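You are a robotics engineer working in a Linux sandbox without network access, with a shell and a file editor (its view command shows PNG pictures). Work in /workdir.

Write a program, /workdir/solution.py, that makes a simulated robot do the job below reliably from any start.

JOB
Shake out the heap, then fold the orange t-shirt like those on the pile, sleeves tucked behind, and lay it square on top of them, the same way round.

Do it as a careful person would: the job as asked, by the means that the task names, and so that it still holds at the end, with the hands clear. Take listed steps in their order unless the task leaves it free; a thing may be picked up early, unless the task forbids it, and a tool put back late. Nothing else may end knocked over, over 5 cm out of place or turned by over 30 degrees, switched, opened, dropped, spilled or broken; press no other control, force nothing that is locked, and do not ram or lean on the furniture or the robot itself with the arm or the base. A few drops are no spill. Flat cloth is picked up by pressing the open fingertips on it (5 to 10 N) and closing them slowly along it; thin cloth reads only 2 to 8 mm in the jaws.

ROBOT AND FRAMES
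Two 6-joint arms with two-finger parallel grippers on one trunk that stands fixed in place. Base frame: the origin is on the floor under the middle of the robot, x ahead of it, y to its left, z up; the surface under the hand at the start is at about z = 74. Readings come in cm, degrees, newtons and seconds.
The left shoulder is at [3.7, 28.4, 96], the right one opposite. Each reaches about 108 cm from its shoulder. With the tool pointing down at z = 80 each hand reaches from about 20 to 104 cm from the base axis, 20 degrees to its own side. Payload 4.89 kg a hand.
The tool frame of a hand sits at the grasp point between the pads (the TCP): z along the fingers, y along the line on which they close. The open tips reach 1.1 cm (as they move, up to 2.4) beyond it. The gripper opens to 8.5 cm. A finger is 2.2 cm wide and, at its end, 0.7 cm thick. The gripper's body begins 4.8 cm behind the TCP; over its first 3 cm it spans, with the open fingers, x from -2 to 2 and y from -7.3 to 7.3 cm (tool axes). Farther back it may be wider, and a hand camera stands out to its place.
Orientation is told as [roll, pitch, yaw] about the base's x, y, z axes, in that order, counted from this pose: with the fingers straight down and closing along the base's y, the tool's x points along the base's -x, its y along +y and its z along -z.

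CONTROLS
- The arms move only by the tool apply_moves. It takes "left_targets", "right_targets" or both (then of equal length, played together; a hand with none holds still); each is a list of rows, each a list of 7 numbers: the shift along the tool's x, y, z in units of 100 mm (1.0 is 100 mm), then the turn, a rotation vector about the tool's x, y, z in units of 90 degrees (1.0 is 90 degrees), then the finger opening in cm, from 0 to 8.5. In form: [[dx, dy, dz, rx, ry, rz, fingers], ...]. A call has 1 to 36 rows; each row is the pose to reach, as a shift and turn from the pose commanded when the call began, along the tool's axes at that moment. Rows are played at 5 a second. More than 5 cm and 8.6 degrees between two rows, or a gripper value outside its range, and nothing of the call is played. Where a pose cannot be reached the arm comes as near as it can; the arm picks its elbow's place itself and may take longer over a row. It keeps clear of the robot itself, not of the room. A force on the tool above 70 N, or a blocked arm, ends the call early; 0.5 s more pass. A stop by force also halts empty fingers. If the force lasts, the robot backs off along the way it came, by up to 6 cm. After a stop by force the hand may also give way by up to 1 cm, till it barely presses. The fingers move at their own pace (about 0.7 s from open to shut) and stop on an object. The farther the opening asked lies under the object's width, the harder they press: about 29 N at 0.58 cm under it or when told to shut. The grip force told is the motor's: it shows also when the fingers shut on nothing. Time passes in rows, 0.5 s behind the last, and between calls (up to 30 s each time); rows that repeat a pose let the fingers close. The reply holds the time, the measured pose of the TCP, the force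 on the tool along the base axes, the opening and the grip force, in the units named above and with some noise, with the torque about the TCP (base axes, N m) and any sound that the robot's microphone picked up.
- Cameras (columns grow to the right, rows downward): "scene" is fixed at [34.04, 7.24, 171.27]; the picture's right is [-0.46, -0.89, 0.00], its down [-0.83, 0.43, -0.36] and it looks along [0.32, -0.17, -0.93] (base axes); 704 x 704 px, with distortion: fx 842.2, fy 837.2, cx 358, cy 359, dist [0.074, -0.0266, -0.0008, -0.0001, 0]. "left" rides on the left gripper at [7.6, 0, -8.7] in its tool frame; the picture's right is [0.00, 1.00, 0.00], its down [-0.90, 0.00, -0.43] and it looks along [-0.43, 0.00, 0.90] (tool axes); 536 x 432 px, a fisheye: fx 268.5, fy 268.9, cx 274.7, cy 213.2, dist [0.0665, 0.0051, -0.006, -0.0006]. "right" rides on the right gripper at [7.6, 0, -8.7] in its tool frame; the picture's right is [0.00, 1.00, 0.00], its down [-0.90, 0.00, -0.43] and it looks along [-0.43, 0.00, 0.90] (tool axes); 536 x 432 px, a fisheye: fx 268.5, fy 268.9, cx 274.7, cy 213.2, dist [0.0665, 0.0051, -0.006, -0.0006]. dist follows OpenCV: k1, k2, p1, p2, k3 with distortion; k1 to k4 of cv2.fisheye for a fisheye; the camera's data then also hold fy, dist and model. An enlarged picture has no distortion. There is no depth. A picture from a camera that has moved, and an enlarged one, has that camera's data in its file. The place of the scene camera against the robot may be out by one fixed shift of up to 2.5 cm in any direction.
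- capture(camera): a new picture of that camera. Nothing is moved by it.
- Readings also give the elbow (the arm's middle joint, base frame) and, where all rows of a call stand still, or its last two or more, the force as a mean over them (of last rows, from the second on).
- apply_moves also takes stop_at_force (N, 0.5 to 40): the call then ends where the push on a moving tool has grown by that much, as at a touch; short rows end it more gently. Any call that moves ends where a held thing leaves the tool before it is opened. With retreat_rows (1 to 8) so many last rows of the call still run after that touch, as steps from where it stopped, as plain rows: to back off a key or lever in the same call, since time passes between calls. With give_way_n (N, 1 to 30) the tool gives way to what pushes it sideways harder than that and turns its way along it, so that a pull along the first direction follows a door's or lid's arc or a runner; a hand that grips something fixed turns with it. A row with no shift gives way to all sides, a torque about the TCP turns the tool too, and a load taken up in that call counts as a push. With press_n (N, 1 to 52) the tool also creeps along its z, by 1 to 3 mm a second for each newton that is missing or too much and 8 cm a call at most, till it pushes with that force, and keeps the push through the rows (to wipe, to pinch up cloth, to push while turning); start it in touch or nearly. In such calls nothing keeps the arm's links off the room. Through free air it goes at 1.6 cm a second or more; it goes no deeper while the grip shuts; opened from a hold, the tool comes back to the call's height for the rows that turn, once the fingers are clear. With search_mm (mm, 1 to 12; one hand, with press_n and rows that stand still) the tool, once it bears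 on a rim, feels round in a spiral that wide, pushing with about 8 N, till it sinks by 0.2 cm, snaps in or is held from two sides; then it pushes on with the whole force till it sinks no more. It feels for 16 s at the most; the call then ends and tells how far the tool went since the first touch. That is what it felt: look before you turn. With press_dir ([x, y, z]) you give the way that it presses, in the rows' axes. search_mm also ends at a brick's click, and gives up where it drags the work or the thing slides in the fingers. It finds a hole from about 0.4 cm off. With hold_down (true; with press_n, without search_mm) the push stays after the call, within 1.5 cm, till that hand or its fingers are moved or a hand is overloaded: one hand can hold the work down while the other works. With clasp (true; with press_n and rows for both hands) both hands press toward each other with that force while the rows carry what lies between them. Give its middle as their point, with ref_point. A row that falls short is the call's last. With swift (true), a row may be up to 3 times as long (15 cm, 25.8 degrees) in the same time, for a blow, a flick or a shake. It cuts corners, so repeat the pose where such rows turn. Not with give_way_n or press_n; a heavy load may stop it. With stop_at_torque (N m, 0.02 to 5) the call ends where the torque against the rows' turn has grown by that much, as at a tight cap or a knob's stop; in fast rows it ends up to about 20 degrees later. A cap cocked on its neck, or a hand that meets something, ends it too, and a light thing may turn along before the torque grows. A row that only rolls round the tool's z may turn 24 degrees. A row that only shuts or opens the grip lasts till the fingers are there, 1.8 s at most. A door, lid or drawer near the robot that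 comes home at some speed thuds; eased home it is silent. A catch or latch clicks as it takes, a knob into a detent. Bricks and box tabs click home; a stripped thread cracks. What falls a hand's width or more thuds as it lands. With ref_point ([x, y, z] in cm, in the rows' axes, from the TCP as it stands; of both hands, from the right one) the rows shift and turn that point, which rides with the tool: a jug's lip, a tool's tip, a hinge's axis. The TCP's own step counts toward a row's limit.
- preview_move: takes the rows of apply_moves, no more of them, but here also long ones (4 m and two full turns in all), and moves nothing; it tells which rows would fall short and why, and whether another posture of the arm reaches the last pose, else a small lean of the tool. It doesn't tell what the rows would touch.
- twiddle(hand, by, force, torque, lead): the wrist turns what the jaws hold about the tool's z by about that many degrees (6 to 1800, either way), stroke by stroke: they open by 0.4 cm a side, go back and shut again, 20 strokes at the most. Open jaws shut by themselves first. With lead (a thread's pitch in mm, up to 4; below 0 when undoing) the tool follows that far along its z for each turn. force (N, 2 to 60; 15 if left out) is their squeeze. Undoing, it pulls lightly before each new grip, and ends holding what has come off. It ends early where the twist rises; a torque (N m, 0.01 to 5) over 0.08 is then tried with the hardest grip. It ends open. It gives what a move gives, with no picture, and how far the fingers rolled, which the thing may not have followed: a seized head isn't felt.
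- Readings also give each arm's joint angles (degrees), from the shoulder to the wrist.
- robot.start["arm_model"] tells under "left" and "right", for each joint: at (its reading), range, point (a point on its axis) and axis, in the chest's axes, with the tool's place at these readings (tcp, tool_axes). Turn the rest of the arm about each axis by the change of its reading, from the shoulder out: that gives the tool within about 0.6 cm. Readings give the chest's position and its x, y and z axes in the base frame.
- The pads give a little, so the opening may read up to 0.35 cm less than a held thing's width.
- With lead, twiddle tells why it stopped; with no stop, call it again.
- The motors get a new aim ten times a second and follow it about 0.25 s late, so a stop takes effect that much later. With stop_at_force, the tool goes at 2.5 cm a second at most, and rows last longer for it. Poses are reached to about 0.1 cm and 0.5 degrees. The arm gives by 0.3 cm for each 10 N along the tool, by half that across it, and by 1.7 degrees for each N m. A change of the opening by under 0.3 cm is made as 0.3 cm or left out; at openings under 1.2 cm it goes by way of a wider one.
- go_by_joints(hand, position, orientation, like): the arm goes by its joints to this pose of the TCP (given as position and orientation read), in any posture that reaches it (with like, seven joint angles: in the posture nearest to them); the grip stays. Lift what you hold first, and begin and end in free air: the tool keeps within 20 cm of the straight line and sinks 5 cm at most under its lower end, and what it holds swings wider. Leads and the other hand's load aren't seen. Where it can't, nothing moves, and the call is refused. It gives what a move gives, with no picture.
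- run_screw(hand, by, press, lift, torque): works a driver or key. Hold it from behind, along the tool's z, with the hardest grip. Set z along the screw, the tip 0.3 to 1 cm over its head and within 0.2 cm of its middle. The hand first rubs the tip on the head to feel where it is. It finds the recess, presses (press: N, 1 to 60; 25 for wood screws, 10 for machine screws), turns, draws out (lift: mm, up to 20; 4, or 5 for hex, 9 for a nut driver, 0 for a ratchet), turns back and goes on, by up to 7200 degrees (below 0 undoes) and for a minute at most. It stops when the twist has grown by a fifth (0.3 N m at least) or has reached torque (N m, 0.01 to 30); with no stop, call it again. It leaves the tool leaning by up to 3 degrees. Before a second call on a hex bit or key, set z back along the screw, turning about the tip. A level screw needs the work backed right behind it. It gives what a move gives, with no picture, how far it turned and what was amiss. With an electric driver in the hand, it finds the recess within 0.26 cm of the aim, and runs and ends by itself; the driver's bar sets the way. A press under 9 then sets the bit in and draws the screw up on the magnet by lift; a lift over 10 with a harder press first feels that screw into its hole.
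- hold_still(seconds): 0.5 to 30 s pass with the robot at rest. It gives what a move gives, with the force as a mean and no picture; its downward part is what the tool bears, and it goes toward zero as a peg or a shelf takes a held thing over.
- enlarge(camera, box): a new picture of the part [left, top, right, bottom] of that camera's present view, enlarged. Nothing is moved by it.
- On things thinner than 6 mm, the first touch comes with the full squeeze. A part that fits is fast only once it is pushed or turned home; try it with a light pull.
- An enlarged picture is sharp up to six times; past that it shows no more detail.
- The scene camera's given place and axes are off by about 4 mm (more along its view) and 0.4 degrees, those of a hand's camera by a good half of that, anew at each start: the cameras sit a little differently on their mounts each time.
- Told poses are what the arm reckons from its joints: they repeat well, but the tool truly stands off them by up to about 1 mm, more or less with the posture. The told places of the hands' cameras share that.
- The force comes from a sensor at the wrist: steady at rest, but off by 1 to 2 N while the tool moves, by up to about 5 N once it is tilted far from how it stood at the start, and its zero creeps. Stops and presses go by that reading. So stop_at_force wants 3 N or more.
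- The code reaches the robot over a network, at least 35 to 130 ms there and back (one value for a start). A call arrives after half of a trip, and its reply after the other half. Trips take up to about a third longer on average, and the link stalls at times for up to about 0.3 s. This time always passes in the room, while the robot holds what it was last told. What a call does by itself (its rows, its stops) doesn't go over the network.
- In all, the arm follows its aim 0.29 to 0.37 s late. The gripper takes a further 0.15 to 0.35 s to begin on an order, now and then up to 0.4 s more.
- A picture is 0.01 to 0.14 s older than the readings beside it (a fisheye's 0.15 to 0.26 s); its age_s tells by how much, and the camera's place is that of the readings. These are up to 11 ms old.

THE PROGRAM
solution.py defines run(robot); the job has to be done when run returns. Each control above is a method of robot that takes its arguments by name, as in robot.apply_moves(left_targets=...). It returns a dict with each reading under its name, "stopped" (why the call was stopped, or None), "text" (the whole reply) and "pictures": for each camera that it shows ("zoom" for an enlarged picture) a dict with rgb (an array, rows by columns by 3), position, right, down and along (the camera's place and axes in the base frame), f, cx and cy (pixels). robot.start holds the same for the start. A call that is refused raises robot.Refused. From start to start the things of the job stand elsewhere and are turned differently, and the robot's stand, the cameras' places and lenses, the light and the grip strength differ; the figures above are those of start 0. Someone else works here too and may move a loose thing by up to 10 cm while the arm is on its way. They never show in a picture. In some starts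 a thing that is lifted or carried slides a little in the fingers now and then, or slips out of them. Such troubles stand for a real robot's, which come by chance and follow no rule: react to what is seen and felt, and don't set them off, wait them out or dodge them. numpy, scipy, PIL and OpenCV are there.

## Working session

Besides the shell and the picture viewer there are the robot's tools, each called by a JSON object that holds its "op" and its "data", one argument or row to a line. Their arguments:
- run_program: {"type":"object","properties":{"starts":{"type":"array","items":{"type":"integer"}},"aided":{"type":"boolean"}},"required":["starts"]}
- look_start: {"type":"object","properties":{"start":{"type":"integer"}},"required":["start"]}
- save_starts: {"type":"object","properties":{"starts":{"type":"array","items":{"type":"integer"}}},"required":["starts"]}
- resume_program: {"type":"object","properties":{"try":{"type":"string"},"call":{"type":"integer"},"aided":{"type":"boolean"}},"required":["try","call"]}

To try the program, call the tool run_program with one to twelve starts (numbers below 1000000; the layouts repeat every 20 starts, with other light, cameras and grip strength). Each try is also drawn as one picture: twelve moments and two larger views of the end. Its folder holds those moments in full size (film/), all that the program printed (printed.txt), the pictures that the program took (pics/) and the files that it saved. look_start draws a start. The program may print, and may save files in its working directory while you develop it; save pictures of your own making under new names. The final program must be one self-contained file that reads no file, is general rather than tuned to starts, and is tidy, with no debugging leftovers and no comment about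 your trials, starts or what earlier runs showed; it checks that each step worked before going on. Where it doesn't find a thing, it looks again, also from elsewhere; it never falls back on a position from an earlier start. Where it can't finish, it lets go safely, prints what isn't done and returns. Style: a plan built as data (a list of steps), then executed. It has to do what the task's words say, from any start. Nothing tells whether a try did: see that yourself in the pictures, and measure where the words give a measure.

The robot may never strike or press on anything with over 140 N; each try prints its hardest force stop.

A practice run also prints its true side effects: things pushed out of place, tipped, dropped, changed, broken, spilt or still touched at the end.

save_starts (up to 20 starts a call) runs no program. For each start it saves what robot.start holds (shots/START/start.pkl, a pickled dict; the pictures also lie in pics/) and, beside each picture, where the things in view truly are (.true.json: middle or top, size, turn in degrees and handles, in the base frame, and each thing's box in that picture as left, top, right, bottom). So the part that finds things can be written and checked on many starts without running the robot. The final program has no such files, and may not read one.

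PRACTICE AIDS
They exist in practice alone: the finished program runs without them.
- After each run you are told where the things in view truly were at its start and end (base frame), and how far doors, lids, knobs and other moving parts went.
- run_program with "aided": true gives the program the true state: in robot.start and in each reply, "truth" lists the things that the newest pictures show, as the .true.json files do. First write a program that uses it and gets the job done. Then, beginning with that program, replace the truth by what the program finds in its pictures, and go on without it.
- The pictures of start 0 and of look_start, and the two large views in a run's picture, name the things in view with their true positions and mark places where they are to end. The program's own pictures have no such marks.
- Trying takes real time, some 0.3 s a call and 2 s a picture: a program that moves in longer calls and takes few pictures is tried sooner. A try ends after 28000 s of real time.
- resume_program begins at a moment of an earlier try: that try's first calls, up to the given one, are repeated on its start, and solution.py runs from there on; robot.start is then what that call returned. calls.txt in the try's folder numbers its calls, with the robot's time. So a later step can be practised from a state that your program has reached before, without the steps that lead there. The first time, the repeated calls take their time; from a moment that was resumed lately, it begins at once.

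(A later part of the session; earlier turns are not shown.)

View /tmp/w/a.png

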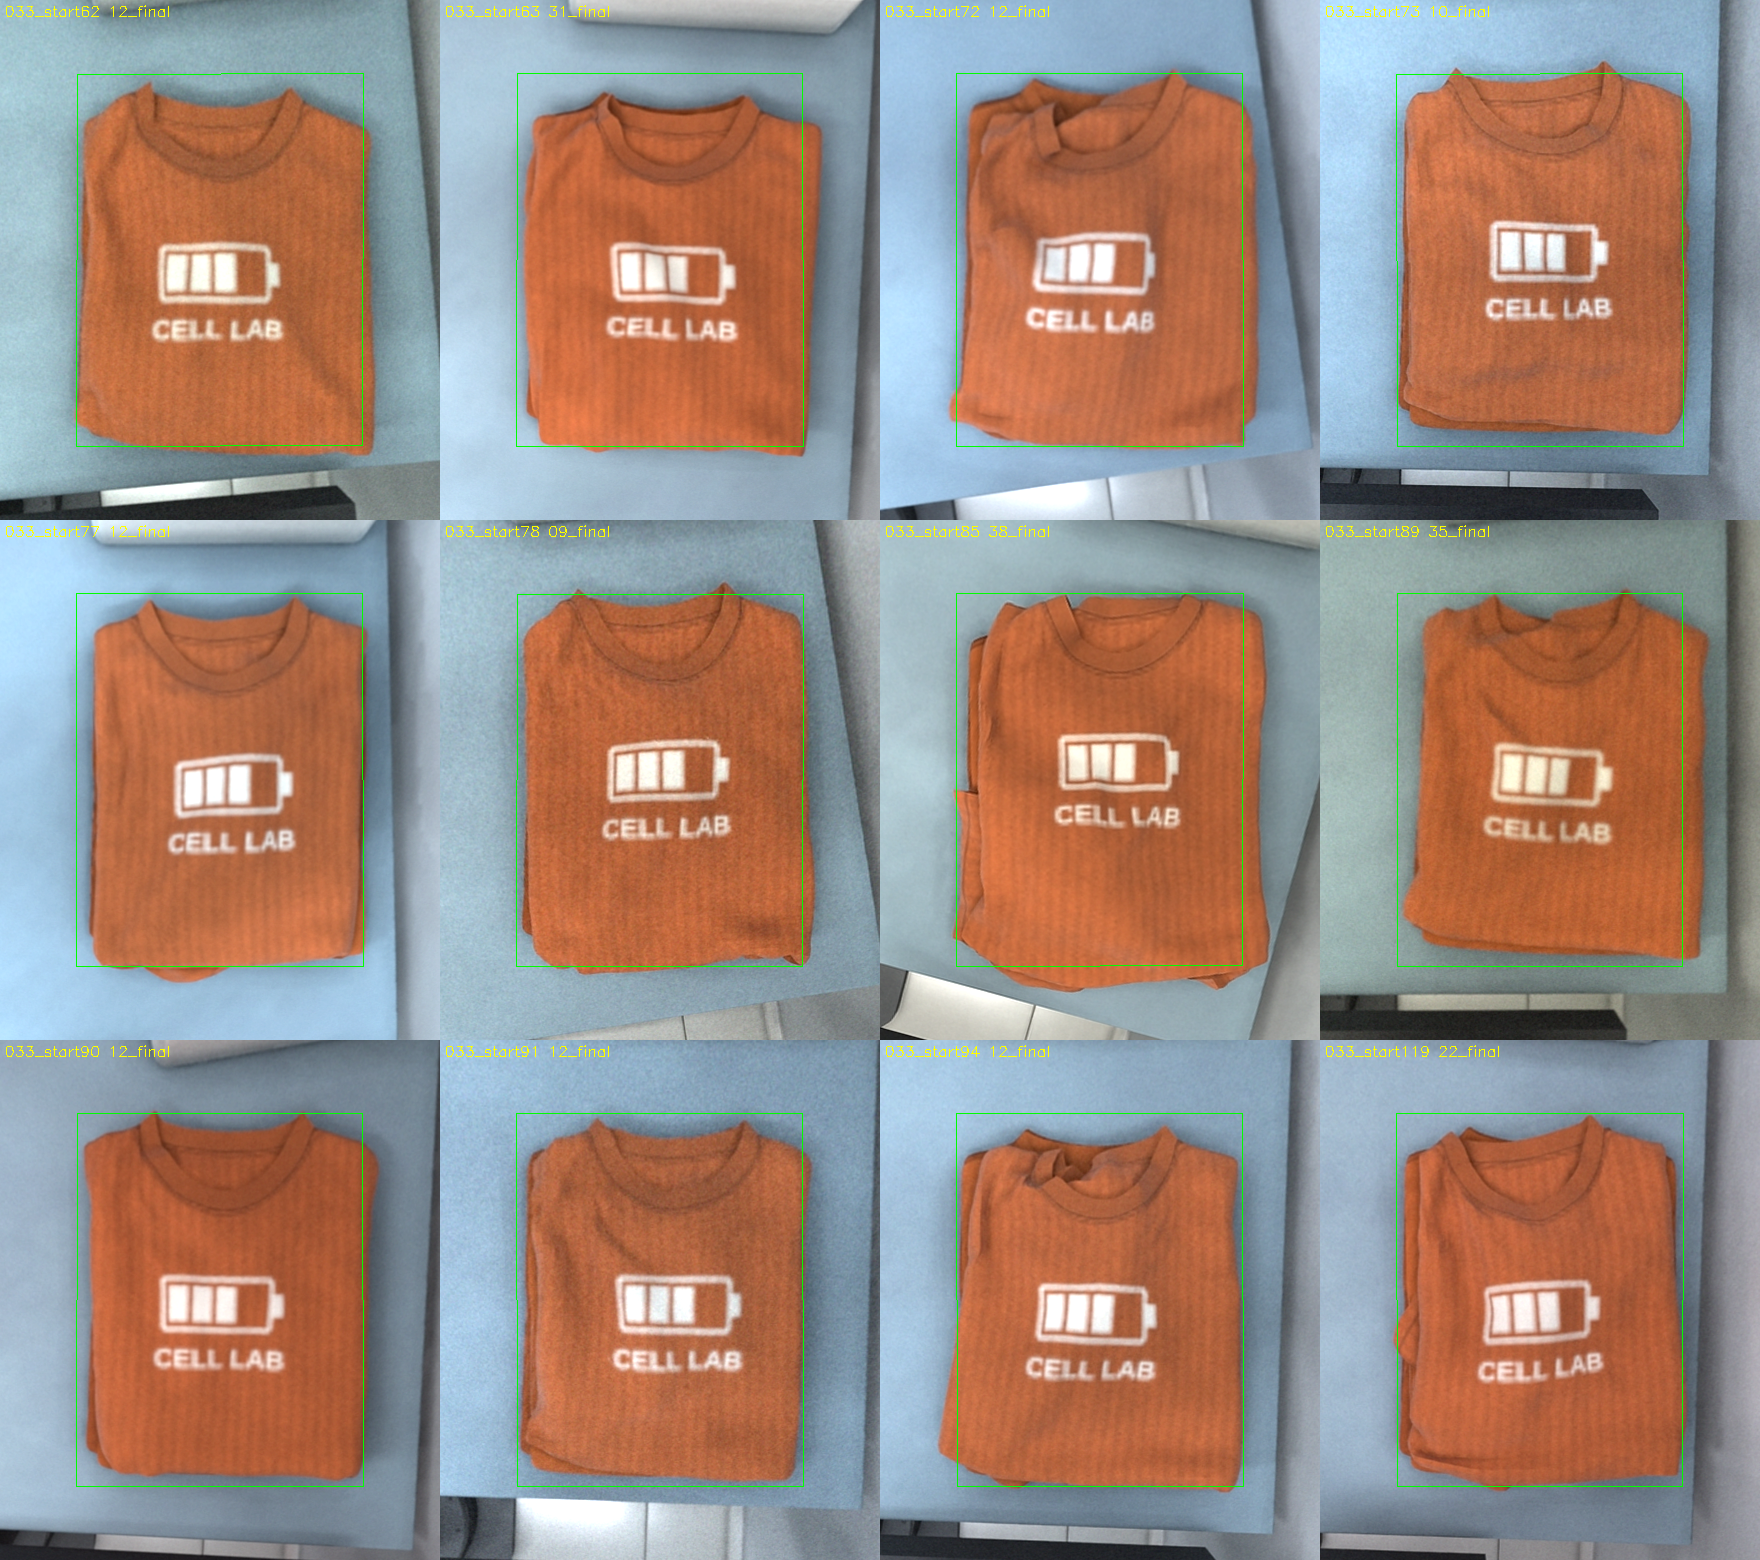

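```bash
cd /workdir; ls; ls dev dev/src; wc -l dev/src/*.py; cat dev/build.sh; cat dev/var.py; cat dev/src/a_base.py
```

```text
__pycache__
dev
pics
runs
shots
solution.py
start0
dev:
build.sh
bx.sh
core.py
e1.py
e2.py
e3.py
e4.py
e5.py
e6.py
e7.py
fake.py
hooks.py
hooks2.py
kin.py
lib0.py
lib1.py
m.png
m2.png
m_left.png
m_right.png
m_scene.png
main.py
mkres.py
mont.py
piles.py
src
src_v017
src_v021
src_v025
stereo.py
truths.py
var.py
vis.py
x1.py
x2.py
x2b.py
x3.py
x4.py
x5.py
x6.py
x6v.py
xlib.py

dev/src:
a_base.py
b_arms.py
c_vision.py
d_job.py
  109 dev/src/a_base.py
  194 dev/src/b_arms.py
  192 dev/src/c_vision.py
  541 dev/src/d_job.py
 1036 total
cd /workdir; cat dev/src/[a-d]_*.py > dev/main.py
if [ "$1" = final ]; then cp dev/main.py solution.py; else cat dev/main.py dev/stereo.py dev/var.py dev/hooks2.py > solution.py; fi
PILES = [[50.4, -45.7, 0.6666666666666666], [46.0, -46.1, -1.6666666666666667], [40.8, -44.2, -1.6666666666666667], [57.7, -40.3, 1.0], [51.7, -54.5, -1.0], [47.6, -44.6, 5.0], [45.6, -45.0, -0.6666666666666666], [41.3, -49.3, -1.0], [42.0, -43.7, -1.6666666666666667], [41.1, -46.8, 0.0], [44.0, -40.5, 1.0], [44.7, -44.8, 0.6666666666666666], [45.6, -52.0, -2.6666666666666665], [41.2, -43.3, 0.3333333333333333], [41.9, -42.1, 0.6666666666666666], [49.3, -45.6, -1.0], [44.2, -58.3, -1.3333333333333333], [53.4, -43.4, -0.3333333333333333], [53.3, -51.6, -3.0], [43.8, -59.8, 0.6666666666666666]]
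def layout(job, among):
    d = norm(np.array(PILES) - np.r_[job.pile.middle + (0.2, -0.1), (job.pile.heading + 1.2) / 3])
    return min(among, key=lambda i: d[i])

STRICT = True
LAST_ROUND_AFTER_S = 450
def configure(robot): pass
def finish(job):
    if layout(job, [3, 17, 5, 14, 11, 10, 2, 9, 13, 12, 18, 19]) in (3, 9) and not hasattr(job, 'forced'):
        job.forced = True
        raise Setback('forced')
    stereo(job, 'end')
PLAN.append(Step('finish', finish))
"""Shake out the heaped t-shirt, fold it like those on the pile and lay it square on top of them.

The shirt is folded face up. For each fold both hands pinch it on the fold line, lift it until the part
beyond the line hangs behind the rest, and lay it down again on that part.
Lengths are in cm and angles in degrees, in the robot's base frame.
"""
import re
from dataclasses import dataclass
from typing import Callable

import cv2
import numpy as np
from scipy import ndimage
from scipy.optimize import least_squares
from scipy.spatial.transform import Rotation

HANDS = ("left", "right")
SIDE = {"left": 1, "right": -1}
OTHER = {"left": "right", "right": "left"}
TOOL_DOWN = np.diag([-1.0, 1.0, -1.0])
WIDE_OPEN, FINGER_WIDTH = 8.5, 2.2
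ONE_LAYER, SEVERAL_LAYERS = 0.11, 0.3
TABLE_TOP = 74.0


class Setback(Exception):
    """A step did not have its effect."""


# ---------------------------------------------------------------- geometry

def norm(v):
    return np.linalg.norm(v, axis=-1)


def unit(v):
    return np.asarray(v) / (norm(v)[..., None] + 1e-9)


def bearing(v):
    return float(np.degrees(np.arctan2(v[1], v[0])))


def toward(angle):
    return np.array([np.cos(np.radians(angle)), np.sin(np.radians(angle))])


def wrap(angle, period=360.0):
    return (angle + period / 2) % period - period / 2


def at(xy, z):
    return np.array([xy[0], xy[1], z], float)


@dataclass
class Frame:
    """Level axes on a shirt: 'up' runs along the heading, from hem to collar, and 'across' to the left of it."""
    origin: np.ndarray
    heading: float

    @property
    def axes(self):
        return np.array([toward(self.heading + 90), toward(self.heading)])

    def point(self, across, up):
        return self.origin + np.stack([across, up], -1) @ self.axes

    def local(self, points):
        return (points - self.origin) @ self.axes.T

    def shifted(self, across, up):
        return Frame(self.point(across, up), self.heading)

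    def toward(self, other, share):
        return Frame(self.origin + share * (other.origin - self.origin), self.heading + share * (other.heading - self.heading))


@dataclass
class Box(Frame):
    """A folded shirt; the origin is the middle of its folded edge."""
    width: float
    length: float

    @property
    def middle(self):
        return self.point(0, self.length / 2)

    @property
    def corners(self):
        return self.point(np.array([1, -1, -1, 1]) * self.width / 2, np.array([0, 0, 1, 1]) * self.length)

    def beyond(self, points):
        """How far these points lie outside the box."""
        half = np.array([self.width, self.length]) / 2
        return (np.abs(self.local(points) - (0, half[1])) - half).max(-1)


@dataclass
class Room:
    """The table's edges (x), the wall behind the pile (y), and the free stretch (y) between pile and clutter."""
    near: float = 15.0
    far: float = 110.0
    wall: float = -90.0
    right: float = -60.0
    left: float = 60.0
    pile_top: float = TABLE_TOP + 4
```

```bash
cd /workdir; cat dev/src/b_arms.py
```

```text
# ---------------------------------------------------------------- arms

def tip_length(opening):
    """How far the fingertips reach beyond the TCP at this opening."""
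    return 2.4 - 5.715 * (1 - np.sqrt(1 - ((opening / 2 - 0.55) / 5.715) ** 2))


def tool_axes(yaw, leans):
    """Axes of a tool turned by yaw, then leaned (degrees along base x, y) away from straight down."""
    turns = Rotation.from_rotvec(np.c_[leans[:, 1], -leans[:, 0], np.zeros(len(leans))], degrees=True)
    return (turns * Rotation.from_euler("z", yaw, degrees=True)).as_matrix() @ TOOL_DOWN


@dataclass
class Pose:
    """Place of the fingertips, tool axes, finger opening, and how far the arm falls short of it."""
    tip: np.ndarray
    axes: np.ndarray
    opening: float
    strain: float = 0.0

    @property
    def tcp(self):
        return self.tip - tip_length(self.opening) * self.axes[:, 2]

    def moved(self, shift=(0, 0, 0), opening=None):
        return Pose(self.tip + shift, self.axes, self.opening if opening is None else opening)

    def lifted(self, height):
        """This pose higher up and, where it is near the robot's shoulders, farther out."""
        return self.moved((np.clip(32 - self.tip[0], 0, height / 2), 0, height))

    def turn_to(self, other):
        return Rotation.from_matrix(self.axes.T @ other.axes).as_rotvec(degrees=True)

    def part_way(self, other, share):
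        axes = self.axes @ Rotation.from_rotvec(share * self.turn_to(other), degrees=True).as_matrix()
        opening = float(np.clip(self.opening + share * (other.opening - self.opening), 0, WIDE_OPEN))
        return Pose(self.tcp + share * (other.tcp - self.tcp) + tip_length(opening) * axes[:, 2], axes, opening)

    def row_to(self, other):
        shift = self.axes.T @ (other.tcp - self.tcp)
        return [*(shift / 10).tolist(), *(self.turn_to(other) / 90).tolist(), float(other.opening)]


class Arms:
    """Both arms, moved by fingertip poses."""
    UPPER_ARM, FOREARM, SIDE_OFFSET, WRIST_LINK, HAND_LENGTH = 42.5, 39.2, 13.4, 10.0, 26.5
    FOLDED, EASY, STRETCHED, CLEARANCE = 20.0, 78.5, 81.2, 3.8
    LEANS = np.array([(x, y) for x in range(-100, 101, 4) for y in range(-100, 101, 4) if np.hypot(x, y) <= 100])

    def __init__(self, robot, room):
        self.robot, self.room, self.state = robot, room, robot.start
        self.base = {h: np.add(robot.start["chest position"], (6, 42 * SIDE[h], 0)) for h in HANDS}
        self.grip = {h: min(self.state[h + "_opening"], WIDE_OPEN) for h in HANDS}
        self.yaw = {h: self.state[h + "_orientation"][2] for h in HANDS}

    def pose(self, hand):
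        axes = Rotation.from_euler("xyz", self.state[hand + "_orientation"], degrees=True).as_matrix() @ TOOL_DOWN
        return Pose(self.state[hand + "_position"] + tip_length(self.grip[hand]) * axes[:, 2], axes, self.grip[hand])

    def holds(self, hand, thickness=ONE_LAYER):
        return self.grip[hand] == 0 and self.state[hand + "_opening"] > thickness

    def wrist(self, hand, tip, axes):
        """For each of the tool axes: the wrist's centre, the forearm's end, and the step aside from there."""
        centre = tip - self.HAND_LENGTH * axes[:, :, 2]
        out = centre[:, :2] - self.base[hand][:2]
        azimuth = np.arctan2(out[:, 1], out[:, 0]) + SIDE[hand] * np.arcsin(np.minimum(self.SIDE_OFFSET / norm(out), 1))
        normal = np.c_[-np.sin(azimuth), np.cos(azimuth), np.zeros(len(axes))]
        aside = -SIDE[hand] * self.SIDE_OFFSET * normal
        return centre, centre - self.WRIST_LINK * unit(np.cross(axes[:, :, 2], normal)) - aside, aside

    def skeleton(self, hand, pose):
        """Points along an arm in this pose, and its thickness there."""
        centre, forearm, aside = (part[0] for part in self.wrist(hand, pose.tip, pose.axes[None]))
        base = self.base[hand]
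        stretch, along = norm(forearm - base), unit(forearm - base)
        ahead = min((stretch ** 2 + self.UPPER_ARM ** 2 - self.FOREARM ** 2) / (2 * stretch), self.UPPER_ARM)
        elbow = base + ahead * along + np.sqrt(self.UPPER_ARM ** 2 - ahead ** 2) * unit((0, 0, 1) - along[2] * along)
        joints = [(base, 7.5), (base + 1.15 * aside, 6.5), (elbow + aside, 6), (elbow, 6), (forearm, 4.5),
                  (forearm + aside, 4.5), (centre, 5), (pose.tip, 3)]
        joints = np.array([np.r_[point, radius] for point, radius in joints])
        balls = np.linspace(joints[:-1], joints[1:], 9).reshape(-1, 4)
        return balls[:, :3], balls[:, 3]

    def strain(self, hand, tip, axes, beside=None):
        """By how much each of the tool axes is out of reach or too near a wall, the table or the other hand's arm."""
        centre, forearm, aside = self.wrist(hand, tip, axes)
        stretch = norm(forearm - self.base[hand])
        excess = [stretch - self.STRETCHED, 0.05 * (stretch - self.EASY), self.FOLDED - stretch,
                  24 - norm((centre - self.base[hand])[:, :2]),
                  30 * (np.abs((unit(aside) * axes[:, :, 2]).sum(1)) - 0.87)]
        hand_parts = [(tip + axes @ (7.6, 0, -11.5), 3.5), (tip + axes @ (0, 4.5, -8), 3), (tip + axes @ (0, -4.5, -8), 3)]
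        for point, radius in [(forearm, 7), (centre, 7)] + hand_parts:
            floor = np.where(point[:, 1] < self.room.right - 2, self.room.pile_top, TABLE_TOP)
            excess += [point[:, 0] + radius - self.room.far, self.room.wall + radius - point[:, 1],
                       floor + radius - point[:, 2], radius + 9 - norm(point - self.base[hand] - aside)]
        if beside:
            balls, radii = self.skeleton(OTHER[hand], beside)
            wrist_parts = [forearm, forearm + aside, (forearm + aside + centre) / 2, centre - 2 * axes[:, :, 2],
                           centre + 5 * axes[:, :, 2], centre + 12 * axes[:, :, 2]]
            for point, radius in [(point, 4.3) for point in wrist_parts] + hand_parts:
                excess.append(radius + self.CLEARANCE - (norm(point[:, None] - balls) - radii).min(1))
        return np.maximum(excess, 0).sum(0)

    def azimuth(self, hand, tip):
        return bearing(self.wrist(hand, tip, TOOL_DOWN[None])[2][0]) + 90 * SIDE[hand]

    def reach(self, hand, tip, yaw=None, opening=None, lean=(0, 0), beside=None, level=False):
        """A pose with the fingertips there, leaning off the wished lean no more than reach and room demand."""
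        tip = np.asarray(tip, float)
        azimuth = self.azimuth(hand, tip)
        self.yaw[hand] = np.clip(self.yaw[hand] if yaw is None else yaw, azimuth - 150, azimuth + 150)
        axes = tool_axes(self.yaw[hand], self.LEANS)
        strains = self.strain(hand, tip, axes, beside)
        best = np.argmin(norm(self.LEANS - lean) + 100 * strains + 150 * level * np.abs(axes[:, 2, 1]))
        return Pose(tip, axes[best], self.grip[hand] if opening is None else opening, max(strains[best] - 0.2, 0))

    def line(self, hand, start, end, count, lean=(0, 0)):
        return [self.reach(hand, tip, lean=lean) for tip in np.linspace(start, end, count + 1)[1:]]

    def over(self, hand, tip, closing, opening, slack=0.0, turn_after=0.0):
        """Yaw and pose that set both fingertips level about this point, to close along that bearing."""
        easiest = self.azimuth(hand, tip) - turn_after / 2
        options = []
        for twist in np.linspace(-slack, slack, 7):
            yaw = easiest + wrap(closing + twist - 90 - easiest, 180)
            leans = np.arange(-48, 49, 4)[:, None] * toward(yaw)
            axes = tool_axes(yaw, leans)
            cost = norm(leans) + 100 * self.strain(hand, tip, axes) + 0.5 * abs(twist)
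            options.append((cost.min(), yaw, Pose(tip, axes[cost.argmin()], opening)))
        return min(options, key=lambda option: option[0])[1:]

    def swing(self, goal, yaws, opening=None, rise=0.0):
        """Ways that take both hands to these points, turning about their middle so that they stay apart."""
        def describe(tips):
            across = tips["left"] - tips["right"]
            return np.r_[(tips["left"] + tips["right"]) / 2, wrap(bearing(across) - 90), norm(across[:2]), across[2]]

        start = {h: self.pose(h).lifted(rise) for h in HANDS}
        first, last, first_yaws = describe({h: start[h].tip for h in HANDS}), describe(goal), dict(self.yaw)
        count = int(max(abs(last[3] - first[3]) / 25, norm(last[:3] - first[:3]) / 45)) + 1
        ways = {h: [start[h]] if rise else [] for h in HANDS}
        for share in np.arange(1, count + 1) / count:
            now = first + share * (last - first)
            across = at(now[4] * toward(now[3] + 90), now[5])
            for h in HANDS:
                yaw = first_yaws[h] + share * (yaws[h] - first_yaws[h])
                ways[h].append(self.reach(h, now[:3] + SIDE[h] * across / 2, yaw, opening))
        return ways

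    def play(self, rows, **options):
        """Play equally long lists of poses, one pose a row. Returns how many rows were used up."""
        targets = {h + "_targets": [self.pose(h).row_to(pose) for pose in poses] for h, poses in rows.items()}
        held = [h for h, poses in rows.items() if self.holds(h) and poses[-1].opening == 0]
        try:
            self.state = self.robot.apply_moves(**targets, **options)
        except self.robot.Refused as refusal:
            raise Setback(f"a move was refused: {refusal}")
        ended = re.search(r"\brow (\d+)", self.state["text"])
        played = min(int(ended[1]) if ended else 36, *map(len, rows.values()))
        self.grip.update({h: poses[played - 1].opening for h, poses in rows.items()})
        if self.state["stopped"] and not {"stop_at_force", "press_n"} & set(options):
            raise Setback(self.state["stopped"])
        if not all(map(self.holds, held)):
            raise Setback("the shirt slipped out of the fingers")
        return played

    def rows(self, ways, step):
        """The hands' ways cut into rows, in step with each other."""
        here = {h: self.pose(h) for h in ways}
        rows = {h: [] for h in ways}
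        for k in range(max(map(len, ways.values()))):
            goal = {h: way[min(k, len(way) - 1)] for h, way in ways.items()}
            count = 1 + int(max(max(norm(goal[h].tcp - here[h].tcp) / step, norm(here[h].turn_to(goal[h])) / 8.2)
                                for h in ways))
            for h in ways:
                rows[h] += [here[h].part_way(goal[h], (i + 1) / count) for i in range(count)]
            here = goal
        return rows

    def move(self, ways, step=4.8, settle=0, **options):
        """Take the hands through their lists of poses; after a row that falls short they go on with the next."""
        ways = {h: way + way[-1:] * settle for h, way in ways.items()}
        for _ in range(14):
            rows = self.rows(ways, step)
            played = self.play({h: poses[:36] for h, poses in rows.items()}, **options)
            ways = {h: poses[played:] for h, poses in rows.items()}
            if self.state["stopped"] or not any(ways.values()):
                return
        raise Setback("the arms cannot follow their way")
```

```bash
cd /workdir; cat dev/src/c_vision.py
```

```text
# ---------------------------------------------------------------- seeing

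ORANGE = 0.14
CELL = 0.25
GRID = np.stack(np.meshgrid(np.arange(8, 115, CELL), np.arange(-90, 80, CELL), indexing="ij"), -1)

# The left half of a t-shirt's outline as (across, up), from the back of the neck; HEM from the middle of the hem.
HALF_BODY, COLLAR_TIPS = 23.4, 1.3
COLLAR = [(0, -0.3), (4, 0), (7.3, COLLAR_TIPS), (8.6, -0.5), (12, -1.9)]
SHOULDER = [(12, -1.9), (20, -5)]
HEM = [[(0, 0), (HALF_BODY - 2, 0)], [(HALF_BODY, 2), (HALF_BODY, 16)]]


def project(picture, points):
    """Pixels at which a picture shows these points."""
    rays = np.asarray(points, float) - picture["position"]
    x, y, z = (rays @ picture[axis] for axis in ("right", "down", "along"))
    if picture.get("model") == "fisheye":
        radius = np.hypot(x, y) + 1e-9
        angle = np.minimum(np.arctan2(radius, z), 1.4)
        scale = angle * np.polyval([*picture["dist"][::-1], 1], angle ** 2) / radius
    else:
        scale = 1 / np.maximum(z, 1e-3)
    return np.stack([picture["f"] * x * scale + picture["cx"],
                     picture.get("fy", picture["f"]) * y * scale + picture["cy"]], -1)


def top_view(picture, height, grid=GRID):
    """The picture laid onto a level plane, one pixel per cell; black where it shows nothing."""
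    pixels = project(picture, np.dstack([grid, np.full(grid.shape[:2], height)])).astype(np.float32)
    view = cv2.remap(picture["rgb"], pixels[..., 0], pixels[..., 1], cv2.INTER_LINEAR, borderMode=cv2.BORDER_REPLICATE)
    rows, columns = picture["rgb"].shape[:2]
    view[((pixels < 0) | (pixels > (columns - 1, rows - 1))).any(-1)] = 0
    return view


def warmth(view):
    """Red over blue, whatever the brightness."""
    view = cv2.GaussianBlur(view.astype(np.float32), (0, 0), 0.7)
    return (view[..., 0] - view[..., 2]) / (view.sum(-1) + 20)


def is_orange(view):
    return warmth(view) > ORANGE


def grown(mask, by):
    """A mask grown (or, below zero, shrunk) by so many cm."""
    if by < 0:
        return ~grown(~mask, -by)
    return cv2.distanceTransform((~mask).astype(np.uint8), cv2.DIST_L2, 5) <= by / CELL


def sample(image, points):
    return ndimage.map_coordinates(image, ((points - GRID[0, 0]) / CELL).T, order=1, mode="nearest")


def area(mask):
    return mask.sum() * CELL ** 2


def patches(mask, smallest):
    """The connected parts of a mask that have at least this area, the largest first."""
    labels, _ = ndimage.label(mask)
    sizes = np.bincount(labels.ravel())[1:] * CELL ** 2
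    return [labels == i + 1 for i in np.argsort(-sizes) if sizes[i] >= smallest]


def table_edges(views):
    """The x of the table's near and far edge: where its blue tint begins and ends."""
    rise = 0
    for view in views:
        plain = ~grown(is_orange(view) | (view.sum(-1) == 0), 2) & (np.abs(GRID[..., 1]) < 40)
        rise = rise + (np.clip(ndimage.gaussian_filter(warmth(view), 2, order=(1, 0)), -0.01, 0.01) * plain).sum(1)
    xs = GRID[:, 0, 0]
    return xs[np.argmin(rise * (xs < 50))], xs[np.argmax(rise * (xs > 70))]


def things_on_table(view, room):
    """Cells of the table whose colour is not the table's own."""
    tint = warmth(view)
    table = (GRID[..., 0] > room.near + 3) & (GRID[..., 0] < room.far - 12) & ~grown(view.sum(-1) == 0, 1)
    return table & (np.abs(tint - np.median(tint[table])) > 0.06)


class Outline:
    """A garment as seen from above."""

    def __init__(self, cloth, ink=None):
        self.mask = ndimage.binary_fill_holes(cloth)
        self.points = GRID[self.mask]
        self.middle = self.points.mean(0)
        self.area = area(self.mask)
        self.ink = self.mask & (~cloth if ink is None else ink)
        self.lettering = GRID[self.ink]
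        outside, inside = (cv2.distanceTransform(m.astype(np.uint8), cv2.DIST_L2, 5) for m in (~self.mask, self.mask))
        self.distance = ndimage.gaussian_filter((outside - inside).astype(float) * CELL, 1)

    def gap(self, points):
        """How far these points lie outside the outline (below zero: inside)."""
        return sample(self.distance, points)

    def farthest_from(self, point):
        return self.points[np.argmax(norm(self.points - point))]

    def outermost(self, direction):
        return self.points[np.argmax(self.points @ direction)]

    def corner(self, near, inset=2.0):
        """Where to pinch the corner near this point, and the bearing in which the corner points."""
        tip = self.points[np.argmin(norm(self.points - near))]
        out = unit(tip - self.points[norm(self.points - tip) < 6].mean(0))
        return tip - inset * out, bearing(out)

    def fit(self, lines, guess):
        """The frame in which these lines and their mirror images lie best on the outline, and their mean gap."""
        half = np.concatenate([np.linspace(a, b, int(2 * norm(np.subtract(a, b))), endpoint=False)
                               for line in lines for a, b in zip(line, line[1:])])
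        shape = np.r_[half, half * (-1, 1)]

        def shifted(by):
            return Frame(guess.origin + by[:2], guess.heading + by[2])

        best = least_squares(lambda by: self.gap(shifted(by).point(*shape.T)), np.zeros(3), loss="soft_l1", f_scale=0.4)
        return shifted(best.x), np.abs(best.fun).mean()

    def hem(self):
        """The frame of the hem, if it lies straight with both its corners free."""
        hull = cv2.approxPolyDP(cv2.convexHull(self.points.astype(np.float32)), 1.5, True)[:, 0].astype(float)
        fits = [self.fit(HEM, Frame((a + b) / 2, bearing(a - b) - 90)) for a in hull for b in hull
                if abs(norm(a - b) - 2 * HALF_BODY) < 9 and (self.middle - a) @ toward(bearing(a - b) - 90) > 12]
        frame, gap = min(fits, key=lambda fit: fit[1], default=(None, np.inf))
        return frame if gap < 1.0 else None

    def neck(self):
        """The frame of the neck if the shirt lies spread with its collar away from the robot, and the fit's gap."""
        guess = Frame(np.array([self.points[:, 0].max() - 1.5, self.middle[1]]), 0)
        return self.fit([COLLAR, SHOULDER, [(HALF_BODY, -30), (HALF_BODY, -50)]], guess)

    def free_ends(self):
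        """Two points to hang a half-open shirt from: its far corners, or else its far tip and a tip at one side."""
        corners = [self.outermost(toward(angle)) for angle in (55, -55)]
        if self.neck()[1] < 1.25 and norm(corners[0] - corners[1]) > 33:
            return corners
        apex = self.outermost(toward(0))
        nearer, farther = sorted((self.outermost(toward(a)) for a in (115, -115)), key=lambda p: norm(p - apex))
        straight_edge = self.gap(np.linspace(apex, nearer, 30)).max() < 3 and norm(apex - nearer) > 30
        return [apex, nearer if straight_edge else farther]

    def shows_print(self, frame, within=HALF_BODY):
        """Whether the chest print lies on top, with its middle no farther than this from the frame's midline."""
        return len(self.lettering) * CELL ** 2 > 12 and abs(np.median(frame.local(self.lettering)[:, 0])) < within

    def follow_print(self, earlier, frame, heading):
        """Where a frame of an earlier outline lies now, judged by the chest print; it faces about this heading."""
        middle = np.median(frame.local(earlier.lettering), axis=0)
        places = middle[:, None] + np.mgrid[-9:9:0.4, -8:8:0.4].reshape(2, -1)
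        guess = np.r_[np.median(self.lettering, axis=0) - middle @ Frame(0, heading).axes, heading]
        for blur in 5, 2:
            then, now = (ndimage.gaussian_filter(outline.ink * 1.0, blur) for outline in (earlier, self))
            wanted = sample(then, frame.point(*places))
            guess = least_squares(lambda p: sample(now, Frame(p[:2], p[2]).point(*places)) - wanted, guess).x
        return Frame(guess[:2], guess[2])

    def extents(self, frame, axis, places):
        """Least and greatest coordinate along one axis of the frame, at these places along the other."""
        local = frame.local(self.points)
        cuts = [local[np.abs(local[:, 1 - axis] - place) < 0.4, axis] for place in places]
        return np.array([(cut.min(), cut.max()) if len(cut) else (0, 0) for cut in cuts]) + (-CELL / 3, CELL / 3)

    def box(self):
        """The rectangle of a folded shirt that lies with its collar away from the robot."""
        frame = Frame(self.middle, wrap(cv2.minAreaRect(self.points.astype(np.float32))[2], 90))
        places = np.arange(-12, 11)
        for _ in range(2):
            sides = self.extents(frame, 0, places)
            slope, offset = np.polyfit(places, sides.mean(1), 1)
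            frame = Frame(frame.point(offset, 0), frame.heading + np.degrees(np.arctan(slope)))
        ends = self.extents(frame, 1, np.arange(-10, 11))
        fold = np.median(ends[:, 0])
        return Box(frame.point(0, fold), frame.heading, np.median(np.diff(sides)), ends[:, 1].max() - fold)


def folded_shirts(view):
    """The boxes of the orange rectangles in a top view."""
    orange = ndimage.binary_fill_holes(is_orange(view))
    outlines = [Outline(grown(core, 7) & orange) for core in patches(grown(orange, -5), 200)]
    boxes = [(outline.box(), outline) for outline in outlines]
    return [box for box, outline in boxes if abs(outline.area / (box.width * box.length) - 0.95) < 0.06
            and box.beyond(outline.points).max() < 3]
```

```bash
cd /workdir; sed -n 1,290p dev/src/d_job.py
```

```text
# ---------------------------------------------------------------- the job

HEM_FOLD_EXTRA = -0.3
SLIDE_PAST = 1.7
TOLERANCE, STICKING_OUT = 2.5, 1.5


@dataclass
class Hold:
    """Where a hand's shut fingers stand on the shirt, and from which bearing and how far they gather the cloth."""
    across: float
    up: float
    side: float
    opening: float
    sweep: float = 3.8

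    def out(self, frame):
        return toward(frame.heading + self.side)


def as_ways(stations):
    return {h: [station[h] for station in stations] for h in stations[0]}


class Job:
    """What is known of the table, the pile and the shirt, and the steps that work on them."""

    def __init__(self, robot):
        self.robot, self.room = robot, Room()
        self.arms = Arms(robot, self.room)
        self.clutter = self.pile = self.pile_picture = self.stack = None
        self.shirt = self.neck = self.fold_depth = self.offset = None
        self.setbacks = 0
        self.last_round = False
        self.flaws = []

    def insist(self, neat, complaint):
        """A flaw that is only untidy sets the work back as long as there is time to do it again."""
        if neat:
            return
        if not self.last_round:
            raise Setback(complaint)
        self.flaws.append(complaint)

    # ------------------------------------------------------------ looking

    def overviews(self):
        """Pictures of the whole table from both hands; more of them from another place on demand."""
        arms = self.arms
        for x, z in (42, 143), (50, 152):
            tips = {h: at((x, 18 * SIDE[h]), z) for h in HANDS}
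            ways = arms.swing(tips, dict.fromkeys(HANDS, 0), WIDE_OPEN)
            arms.move({h: ways[h][:-1] + [arms.reach(h, tips[h], 0, WIDE_OPEN, (8, 0))] for h in HANDS}, settle=2)
            yield {h: self.robot.capture(camera=h)["pictures"][h] for h in HANDS}

    def enlarged(self, hand, picture, points, height):
        pixels = project(picture, np.c_[points, np.full(len(points), height)])
        last = np.subtract(picture["rgb"].shape[1::-1], 1)
        box = np.r_[np.maximum(pixels.min(0) - 18, 0), np.minimum(pixels.max(0) + 18, last)]
        return self.robot.enlarge(camera=hand, box=box.astype(int).tolist())["pictures"]["zoom"]

    def note_pile(self, picture):
        """Take the pile's place from a picture, if it lies free there."""
        boxes = folded_shirts(top_view(picture, self.room.pile_top - 1))
        if self.pile:
            boxes = [box for box in boxes if norm(box.middle - self.pile.middle) < 14
                     and abs(box.width - self.pile.width) + abs(box.length - self.pile.length) < 5]
        if boxes:
            self.pile = max(boxes, key=lambda box: box.width * box.length)
            self.room.right = self.pile.corners[:, 1].max() + 2
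            self.room.wall = self.pile.corners[:, 1].min() - 2
        return bool(boxes)

    def view_pile(self):
        """An enlarged picture of the pile from right above it."""
        arms, middle = self.arms, self.pile.middle
        arms.move({"left": [arms.reach("left", (42, 18, 135), 0, WIDE_OPEN)],
                   "right": [arms.reach("right", at(middle + (4, 7), 135), 0, WIDE_OPEN, (-8, 0))]}, settle=3)
        picture = self.robot.capture(camera="right")["pictures"]["right"]
        return self.enlarged("right", picture, middle + 1.4 * (self.pile.corners - middle), self.room.pile_top)

    def feel_pile_top(self):
        arms = self.arms
        above = arms.reach("right", at(self.pile.middle, TABLE_TOP + 16), 0, 3.0)
        arms.move({"right": [above]})
        arms.move({"right": [above.moved((0, 0, -15))]}, 0.5, stop_at_force=3)
        self.room.pile_top = arms.pose("right").tip[2]
        arms.move({"right": [above]})

    def measure_pile(self):
        """Find the pile's outline exactly, in a picture from above it."""
        for pictures in self.overviews():
            self.note_pile(pictures["right"])
            picture = self.view_pile()
            if self.note_pile(picture):
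                self.pile_picture = picture
                return
        raise Setback("the pile does not lie free")

    def find_shirt(self, thickness):
        """The outline of the shirt on the free part of the table, if it lies there."""
        height = TABLE_TOP + thickness / 2
        for pictures in self.overviews():
            self.note_pile(pictures["right"])
            free = (GRID[..., 1] > self.room.right - 1) & (GRID[..., 0] > self.room.near) & ~self.clutter
            left, right = (is_orange(top_view(pictures[h], height)) for h in HANDS)
            for rough in patches(left & grown(right, 1) & free, 100):
                picture = self.enlarged("left", pictures["left"], GRID[rough], height)
                for cloth in patches(is_orange(top_view(picture, height)) & grown(rough, 1), 50):
                    return Outline(cloth)
        return None

    def look(self, thickness=0.8):
        self.shirt = self.find_shirt(thickness)
        if not self.shirt:
            raise Setback("the shirt is not to be seen on the table")

    def find_on_pile(self):
        """The outline of the shirt on the pile, told from the pile by its shade, if it lies there."""
        height = self.room.pile_top + 0.8
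        before, after = (warmth(top_view(picture, height)) for picture in (self.pile_picture, self.view_pile()))
        around, inside = self.pile.beyond(GRID) < 7, self.pile.beyond(GRID) < -3
        shade = np.median(before[inside]) + np.median((after - before)[around & (after < 0) & (before < 0)])
        orange = around & (after > ORANGE)
        self.stack = next(map(Outline, patches(orange, 500)), None)
        other = orange & (np.abs(after - shade) > 0.018)
        return next((Outline(patch, ~orange) for patch in patches(grown(grown(other, -0.6), 0.6), 100)), None)

    def look_on_pile(self):
        """Follow the shirt onto the pile. Returns how far its middle lies to the left of and beyond its place."""
        earlier, self.shirt = self.shirt, self.find_on_pile()
        if not self.shirt or not self.shirt.shows_print(self.pile, 13):
            raise Setback("the shirt does not lie face up on the pile")
        self.neck = self.shirt.follow_print(earlier, self.neck, self.pile.heading)
        return self.place_on_pile().local(self.neck.point(0, -self.fold_depth / 2)) + (0, self.fold_depth / 2)

    def place_on_pile(self):
        """Where the frame of the shirt's neck belongs."""
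        return self.pile.shifted(0, (self.pile.length + self.fold_depth - COLLAR_TIPS) / 2)

    # ------------------------------------------------------------ handling cloth

    def close_on(self, poses, sides=dict.fromkeys(HANDS, (0, 0)), thickness=ONE_LAYER):
        """Press the open fingertips on the cloth and shut them along it, to end in these poses.

        A hand that is given a side gathers from there alone: its other finger stands still and pins the cloth.
        """
        arms = self.arms

        def gaping(hand, share, shift):
            pose = poses[hand]
            opening = share * pose.opening
            return pose.moved(opening / 2 * at(sides[hand], abs(pose.axes[2, 1])) + shift, opening)

        for wider, force, enough in (0, 7, thickness), (1.5, 10, ONE_LAYER):
            poses = {h: pose.moved(opening=min(pose.opening + wider, WIDE_OPEN)) for h, pose in poses.items()}
            arms.move({h: [gaping(h, 1, (0, 0, z)) for z in [3] * (4 if wider else 1) + [1.2, 0]] for h in poses})
            shares = [1, 0.8, 0.6, 0.4, 0.2, 0, 0, 0]
            arms.play({h: [gaping(h, share, 0.08 * (-1) ** i * pose.axes[:, 0] + (0, 0, -0.25))
                           for i, share in enumerate(shares)] for h, pose in poses.items()}, press_n=force)
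            poses = {h: pose for h, pose in poses.items() if not arms.holds(h, enough)}
            if not poses:
                return
            arms.move({h: [arms.pose(h).moved((0, 0, 3))] for h in poses})
        raise Setback("the fingers caught no cloth")

    def pinch(self, spots, opening=5.0, slack=35.0, turn_after=0.0, height=TABLE_TOP + 0.6):
        """Pinch the cloth at each hand's (point, closing bearing); a hand without one waits aside."""
        arms = self.arms
        yaws, poses = dict.fromkeys(HANDS, 0), {}
        for h, (point, closing) in spots.items():
            yaws[h], poses[h] = arms.over(h, at(point, height), closing, opening, slack, turn_after)
        goal = {h: poses[h].lifted(16).tip if h in poses else at((36, 34 * SIDE[h]), 135) for h in HANDS}
        ways = arms.swing(goal, yaws, opening)
        arms.move({h: ways[h] + [poses[h].lifted(7)] if h in poses else ways[h] for h in HANDS})
        self.close_on(poses)

    def station(self, holds, frame, height, leans=None, swept=False, most_lag=0):
        """Both hands' poses at their holds with the shirt's frame there, leaning so along y or else with level tips.

        As far as its reach demands, the left hand lags behind by swinging round the right one.
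        """
        def pose(hand, point, beside=None):
            yaw = frame.heading + wrap(holds[hand].side - 45, 180) - 45
            return self.arms.reach(hand, at(point, height), yaw, 0.0, (0, leans[hand] if leans else 0), beside, not leans)

        points = {h: frame.point(hold.across, hold.up) + swept * hold.sweep * hold.out(frame) for h, hold in holds.items()}
        poses = {"right": pose("right", points["right"])}
        if "left" in holds:
            line = points["left"] - points["right"]
            options = [pose("left", points["right"] + norm(line) * toward(bearing(line) - lag), poses["right"])
                       for lag in range(0, most_lag + 1, 2)]
            poses["left"] = min(options, key=lambda option: option.strain)
        return poses

    def take_hold(self, holds, frame, height):
        """Pinch the holds through all their layers."""
        poses = {h: pose.moved(opening=holds[h].opening) for h, pose in self.station(holds, frame, height).items()}
        aside = {"left": (0, 10, 0), "right": (0, 0, 0)}
        self.arms.move({h: [pose.moved(aside[h] - 20 * pose.axes[:, 2]), pose.moved(-7 * pose.axes[:, 2])]
                        for h, pose in poses.items()})
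        self.close_on(poses, {h: hold.out(frame) for h, hold in holds.items()}, SEVERAL_LAYERS)

    def landing(self, holds, frame, height, leans):
        """The stations at which the holds are let go, and at which their sweeps end."""
        stations = [self.station(holds, frame, height, leans, swept) for swept in (False, True)]
        for pose in (pose for station in stations for pose in station.values()):
            pose.tip[2] += FINGER_WIDTH / 2 * abs(pose.axes[2, 0])
        return stations

    def shake(self, hands, depth):
        dips = [-depth, -depth, 0, 0] * 2
        self.arms.play({h: [self.arms.pose(h).moved((0, 0, dip)) for dip in dips] for h in hands}, swift=True)

    def let_go(self, ways, swept=None, step=4.8, back=()):
        """Follow these ways, open the fingers, sweep on to those poses to smooth the pinches away, and back off."""
        self.arms.move(ways, step)
        sweeps = {h: [way[-1].part_way(swept[h] if swept else way[-1], share).moved((0, 0, 0.3 * share), 4.3)
                      for share in (0.05, 0.12, 0.2, 1)] for h, way in ways.items()}
        for h, way in sweeps.items():
            way.append(way[-1].moved((0, 0, 3) - (2 if back else 8) * way[-1].axes[:, 2]))
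            way += [station[h].moved(opening=4.3) for station in back]
        self.arms.move(sweeps, 4)

    def lane(self, half_width):
        """The y along which something of this half width is laid: clear of the pile and easy to reach."""
        return max(self.room.right + half_width + 2, 0)

    def shake_by_one_end(self, hand):
        """Let the pinched shirt hang from one hand, shake it, and trail it across the table. Returns where it ends."""
        arms, room, side = self.arms, self.room, SIDE[hand]
        own, other = (room.left - 12, room.right + 12)[::side]
        start, end = np.array([room.near + 16, own]), np.array([room.near + 60, other])
        base = arms.base[hand][:2]
        end = base + unit(end - base) * min(100, norm(end - base))
        arms.move({hand: [arms.pose(hand).lifted(14), arms.reach(hand, at(start, TABLE_TOP + 92), -30 * side)]})
        self.shake([hand], 12)
        self.let_go({hand: [arms.reach(hand, at(start, TABLE_TOP + 78)),
                            arms.reach(hand, at(end, TABLE_TOP + 2.5), -40 * side)]})
        return end

    def take_two(self, spots, heading=0.0):
        """Pinch the left and the right hand's spot. Returns their distance and the yaws that face this heading."""
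        across = spots[0][0] - spots[1][0]
        turn = wrap(heading + 90 - bearing(across))
        self.pinch(dict(zip(HANDS, spots)), turn_after=turn)
        return norm(across), {h: self.arms.yaw[h] + turn for h in HANDS}

    def spread(self, spots, stretch):
        """Hang the shirt from two spots, pull it taut between them, shake it, and lay it out toward the robot."""
        arms, room = self.arms, self.room
        span, yaws = self.take_two(spots)
        start_x = min(room.far - 10, 93)
        end_x, y = (31, self.lane(39)) if span > 55 else (min(room.near + 6, 31), self.lane(31))
        hang = {h: at((start_x, y + SIDE[h] * (span / 2 - 1.5)), TABLE_TOP + 71) for h in HANDS}
        arms.move(arms.swing(hang, yaws, rise=9))
        taut = {h: [arms.pose(h).moved((0, SIDE[h] * stretch / 2, 0))] for h in HANDS}
        arms.move(taut, 0.5, stop_at_force=3)
        self.shake(HANDS, 8)
        tops = {h: arms.pose(h).moved((0, 0, -8)) for h in HANDS}
        self.let_go({h: [top] + arms.line(h, top.tip, (end_x, top.tip[1], TABLE_TOP + 1.5), 2)
                     for h, top in tops.items()})
        self.look()

    def turn_round(self, spots):
        """Turn the shirt by its hem corners: a quarter turn, a change of hands, and another quarter turn."""
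        arms, room = self.arms, self.room
        span, yaws = self.take_two(spots, -90)

        def tips(y, heading, height):
            frame = Frame(np.array([room.near + 34, y]), heading)
            return {h: at(frame.point(SIDE[h] * (span / 2 - 0.5), 0), TABLE_TOP + height) for h in HANDS}

        high, low, end = tips(-12, -65, 66), tips(max(room.right + 7, -26), -90, 26), tips(7, -81, 1.5)
        arms.move(arms.swing(high, {h: yaws[h] + 25 for h in HANDS}, rise=9))
        self.let_go({h: [arms.reach(h, low[h], yaws[h]), arms.reach(h, end[h])] for h in HANDS})
        self.look()
        self.spread([self.shirt.corner(end[h][:2] + (5 * SIDE[h], 8)) for h in ("right", "left")], 10)

    def put_down(self):
        """Lay what hangs from the hands on the free part of the table."""
        arms = self.arms
        tips = {h: arms.pose(h).tip for h in HANDS}
        holding = [h for h in HANDS if arms.holds(h) and tips[h][2] > self.room.pile_top + 9]
        if not holding:
            return
        half_span = norm(tips["left"] - tips["right"]) / 2 - 1 if len(holding) == 2 else 16

        def goal(x, height):
            return {h: at((self.room.near + x, self.lane(35) + SIDE[h] * half_span), TABLE_TOP + height) for h in HANDS}
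```

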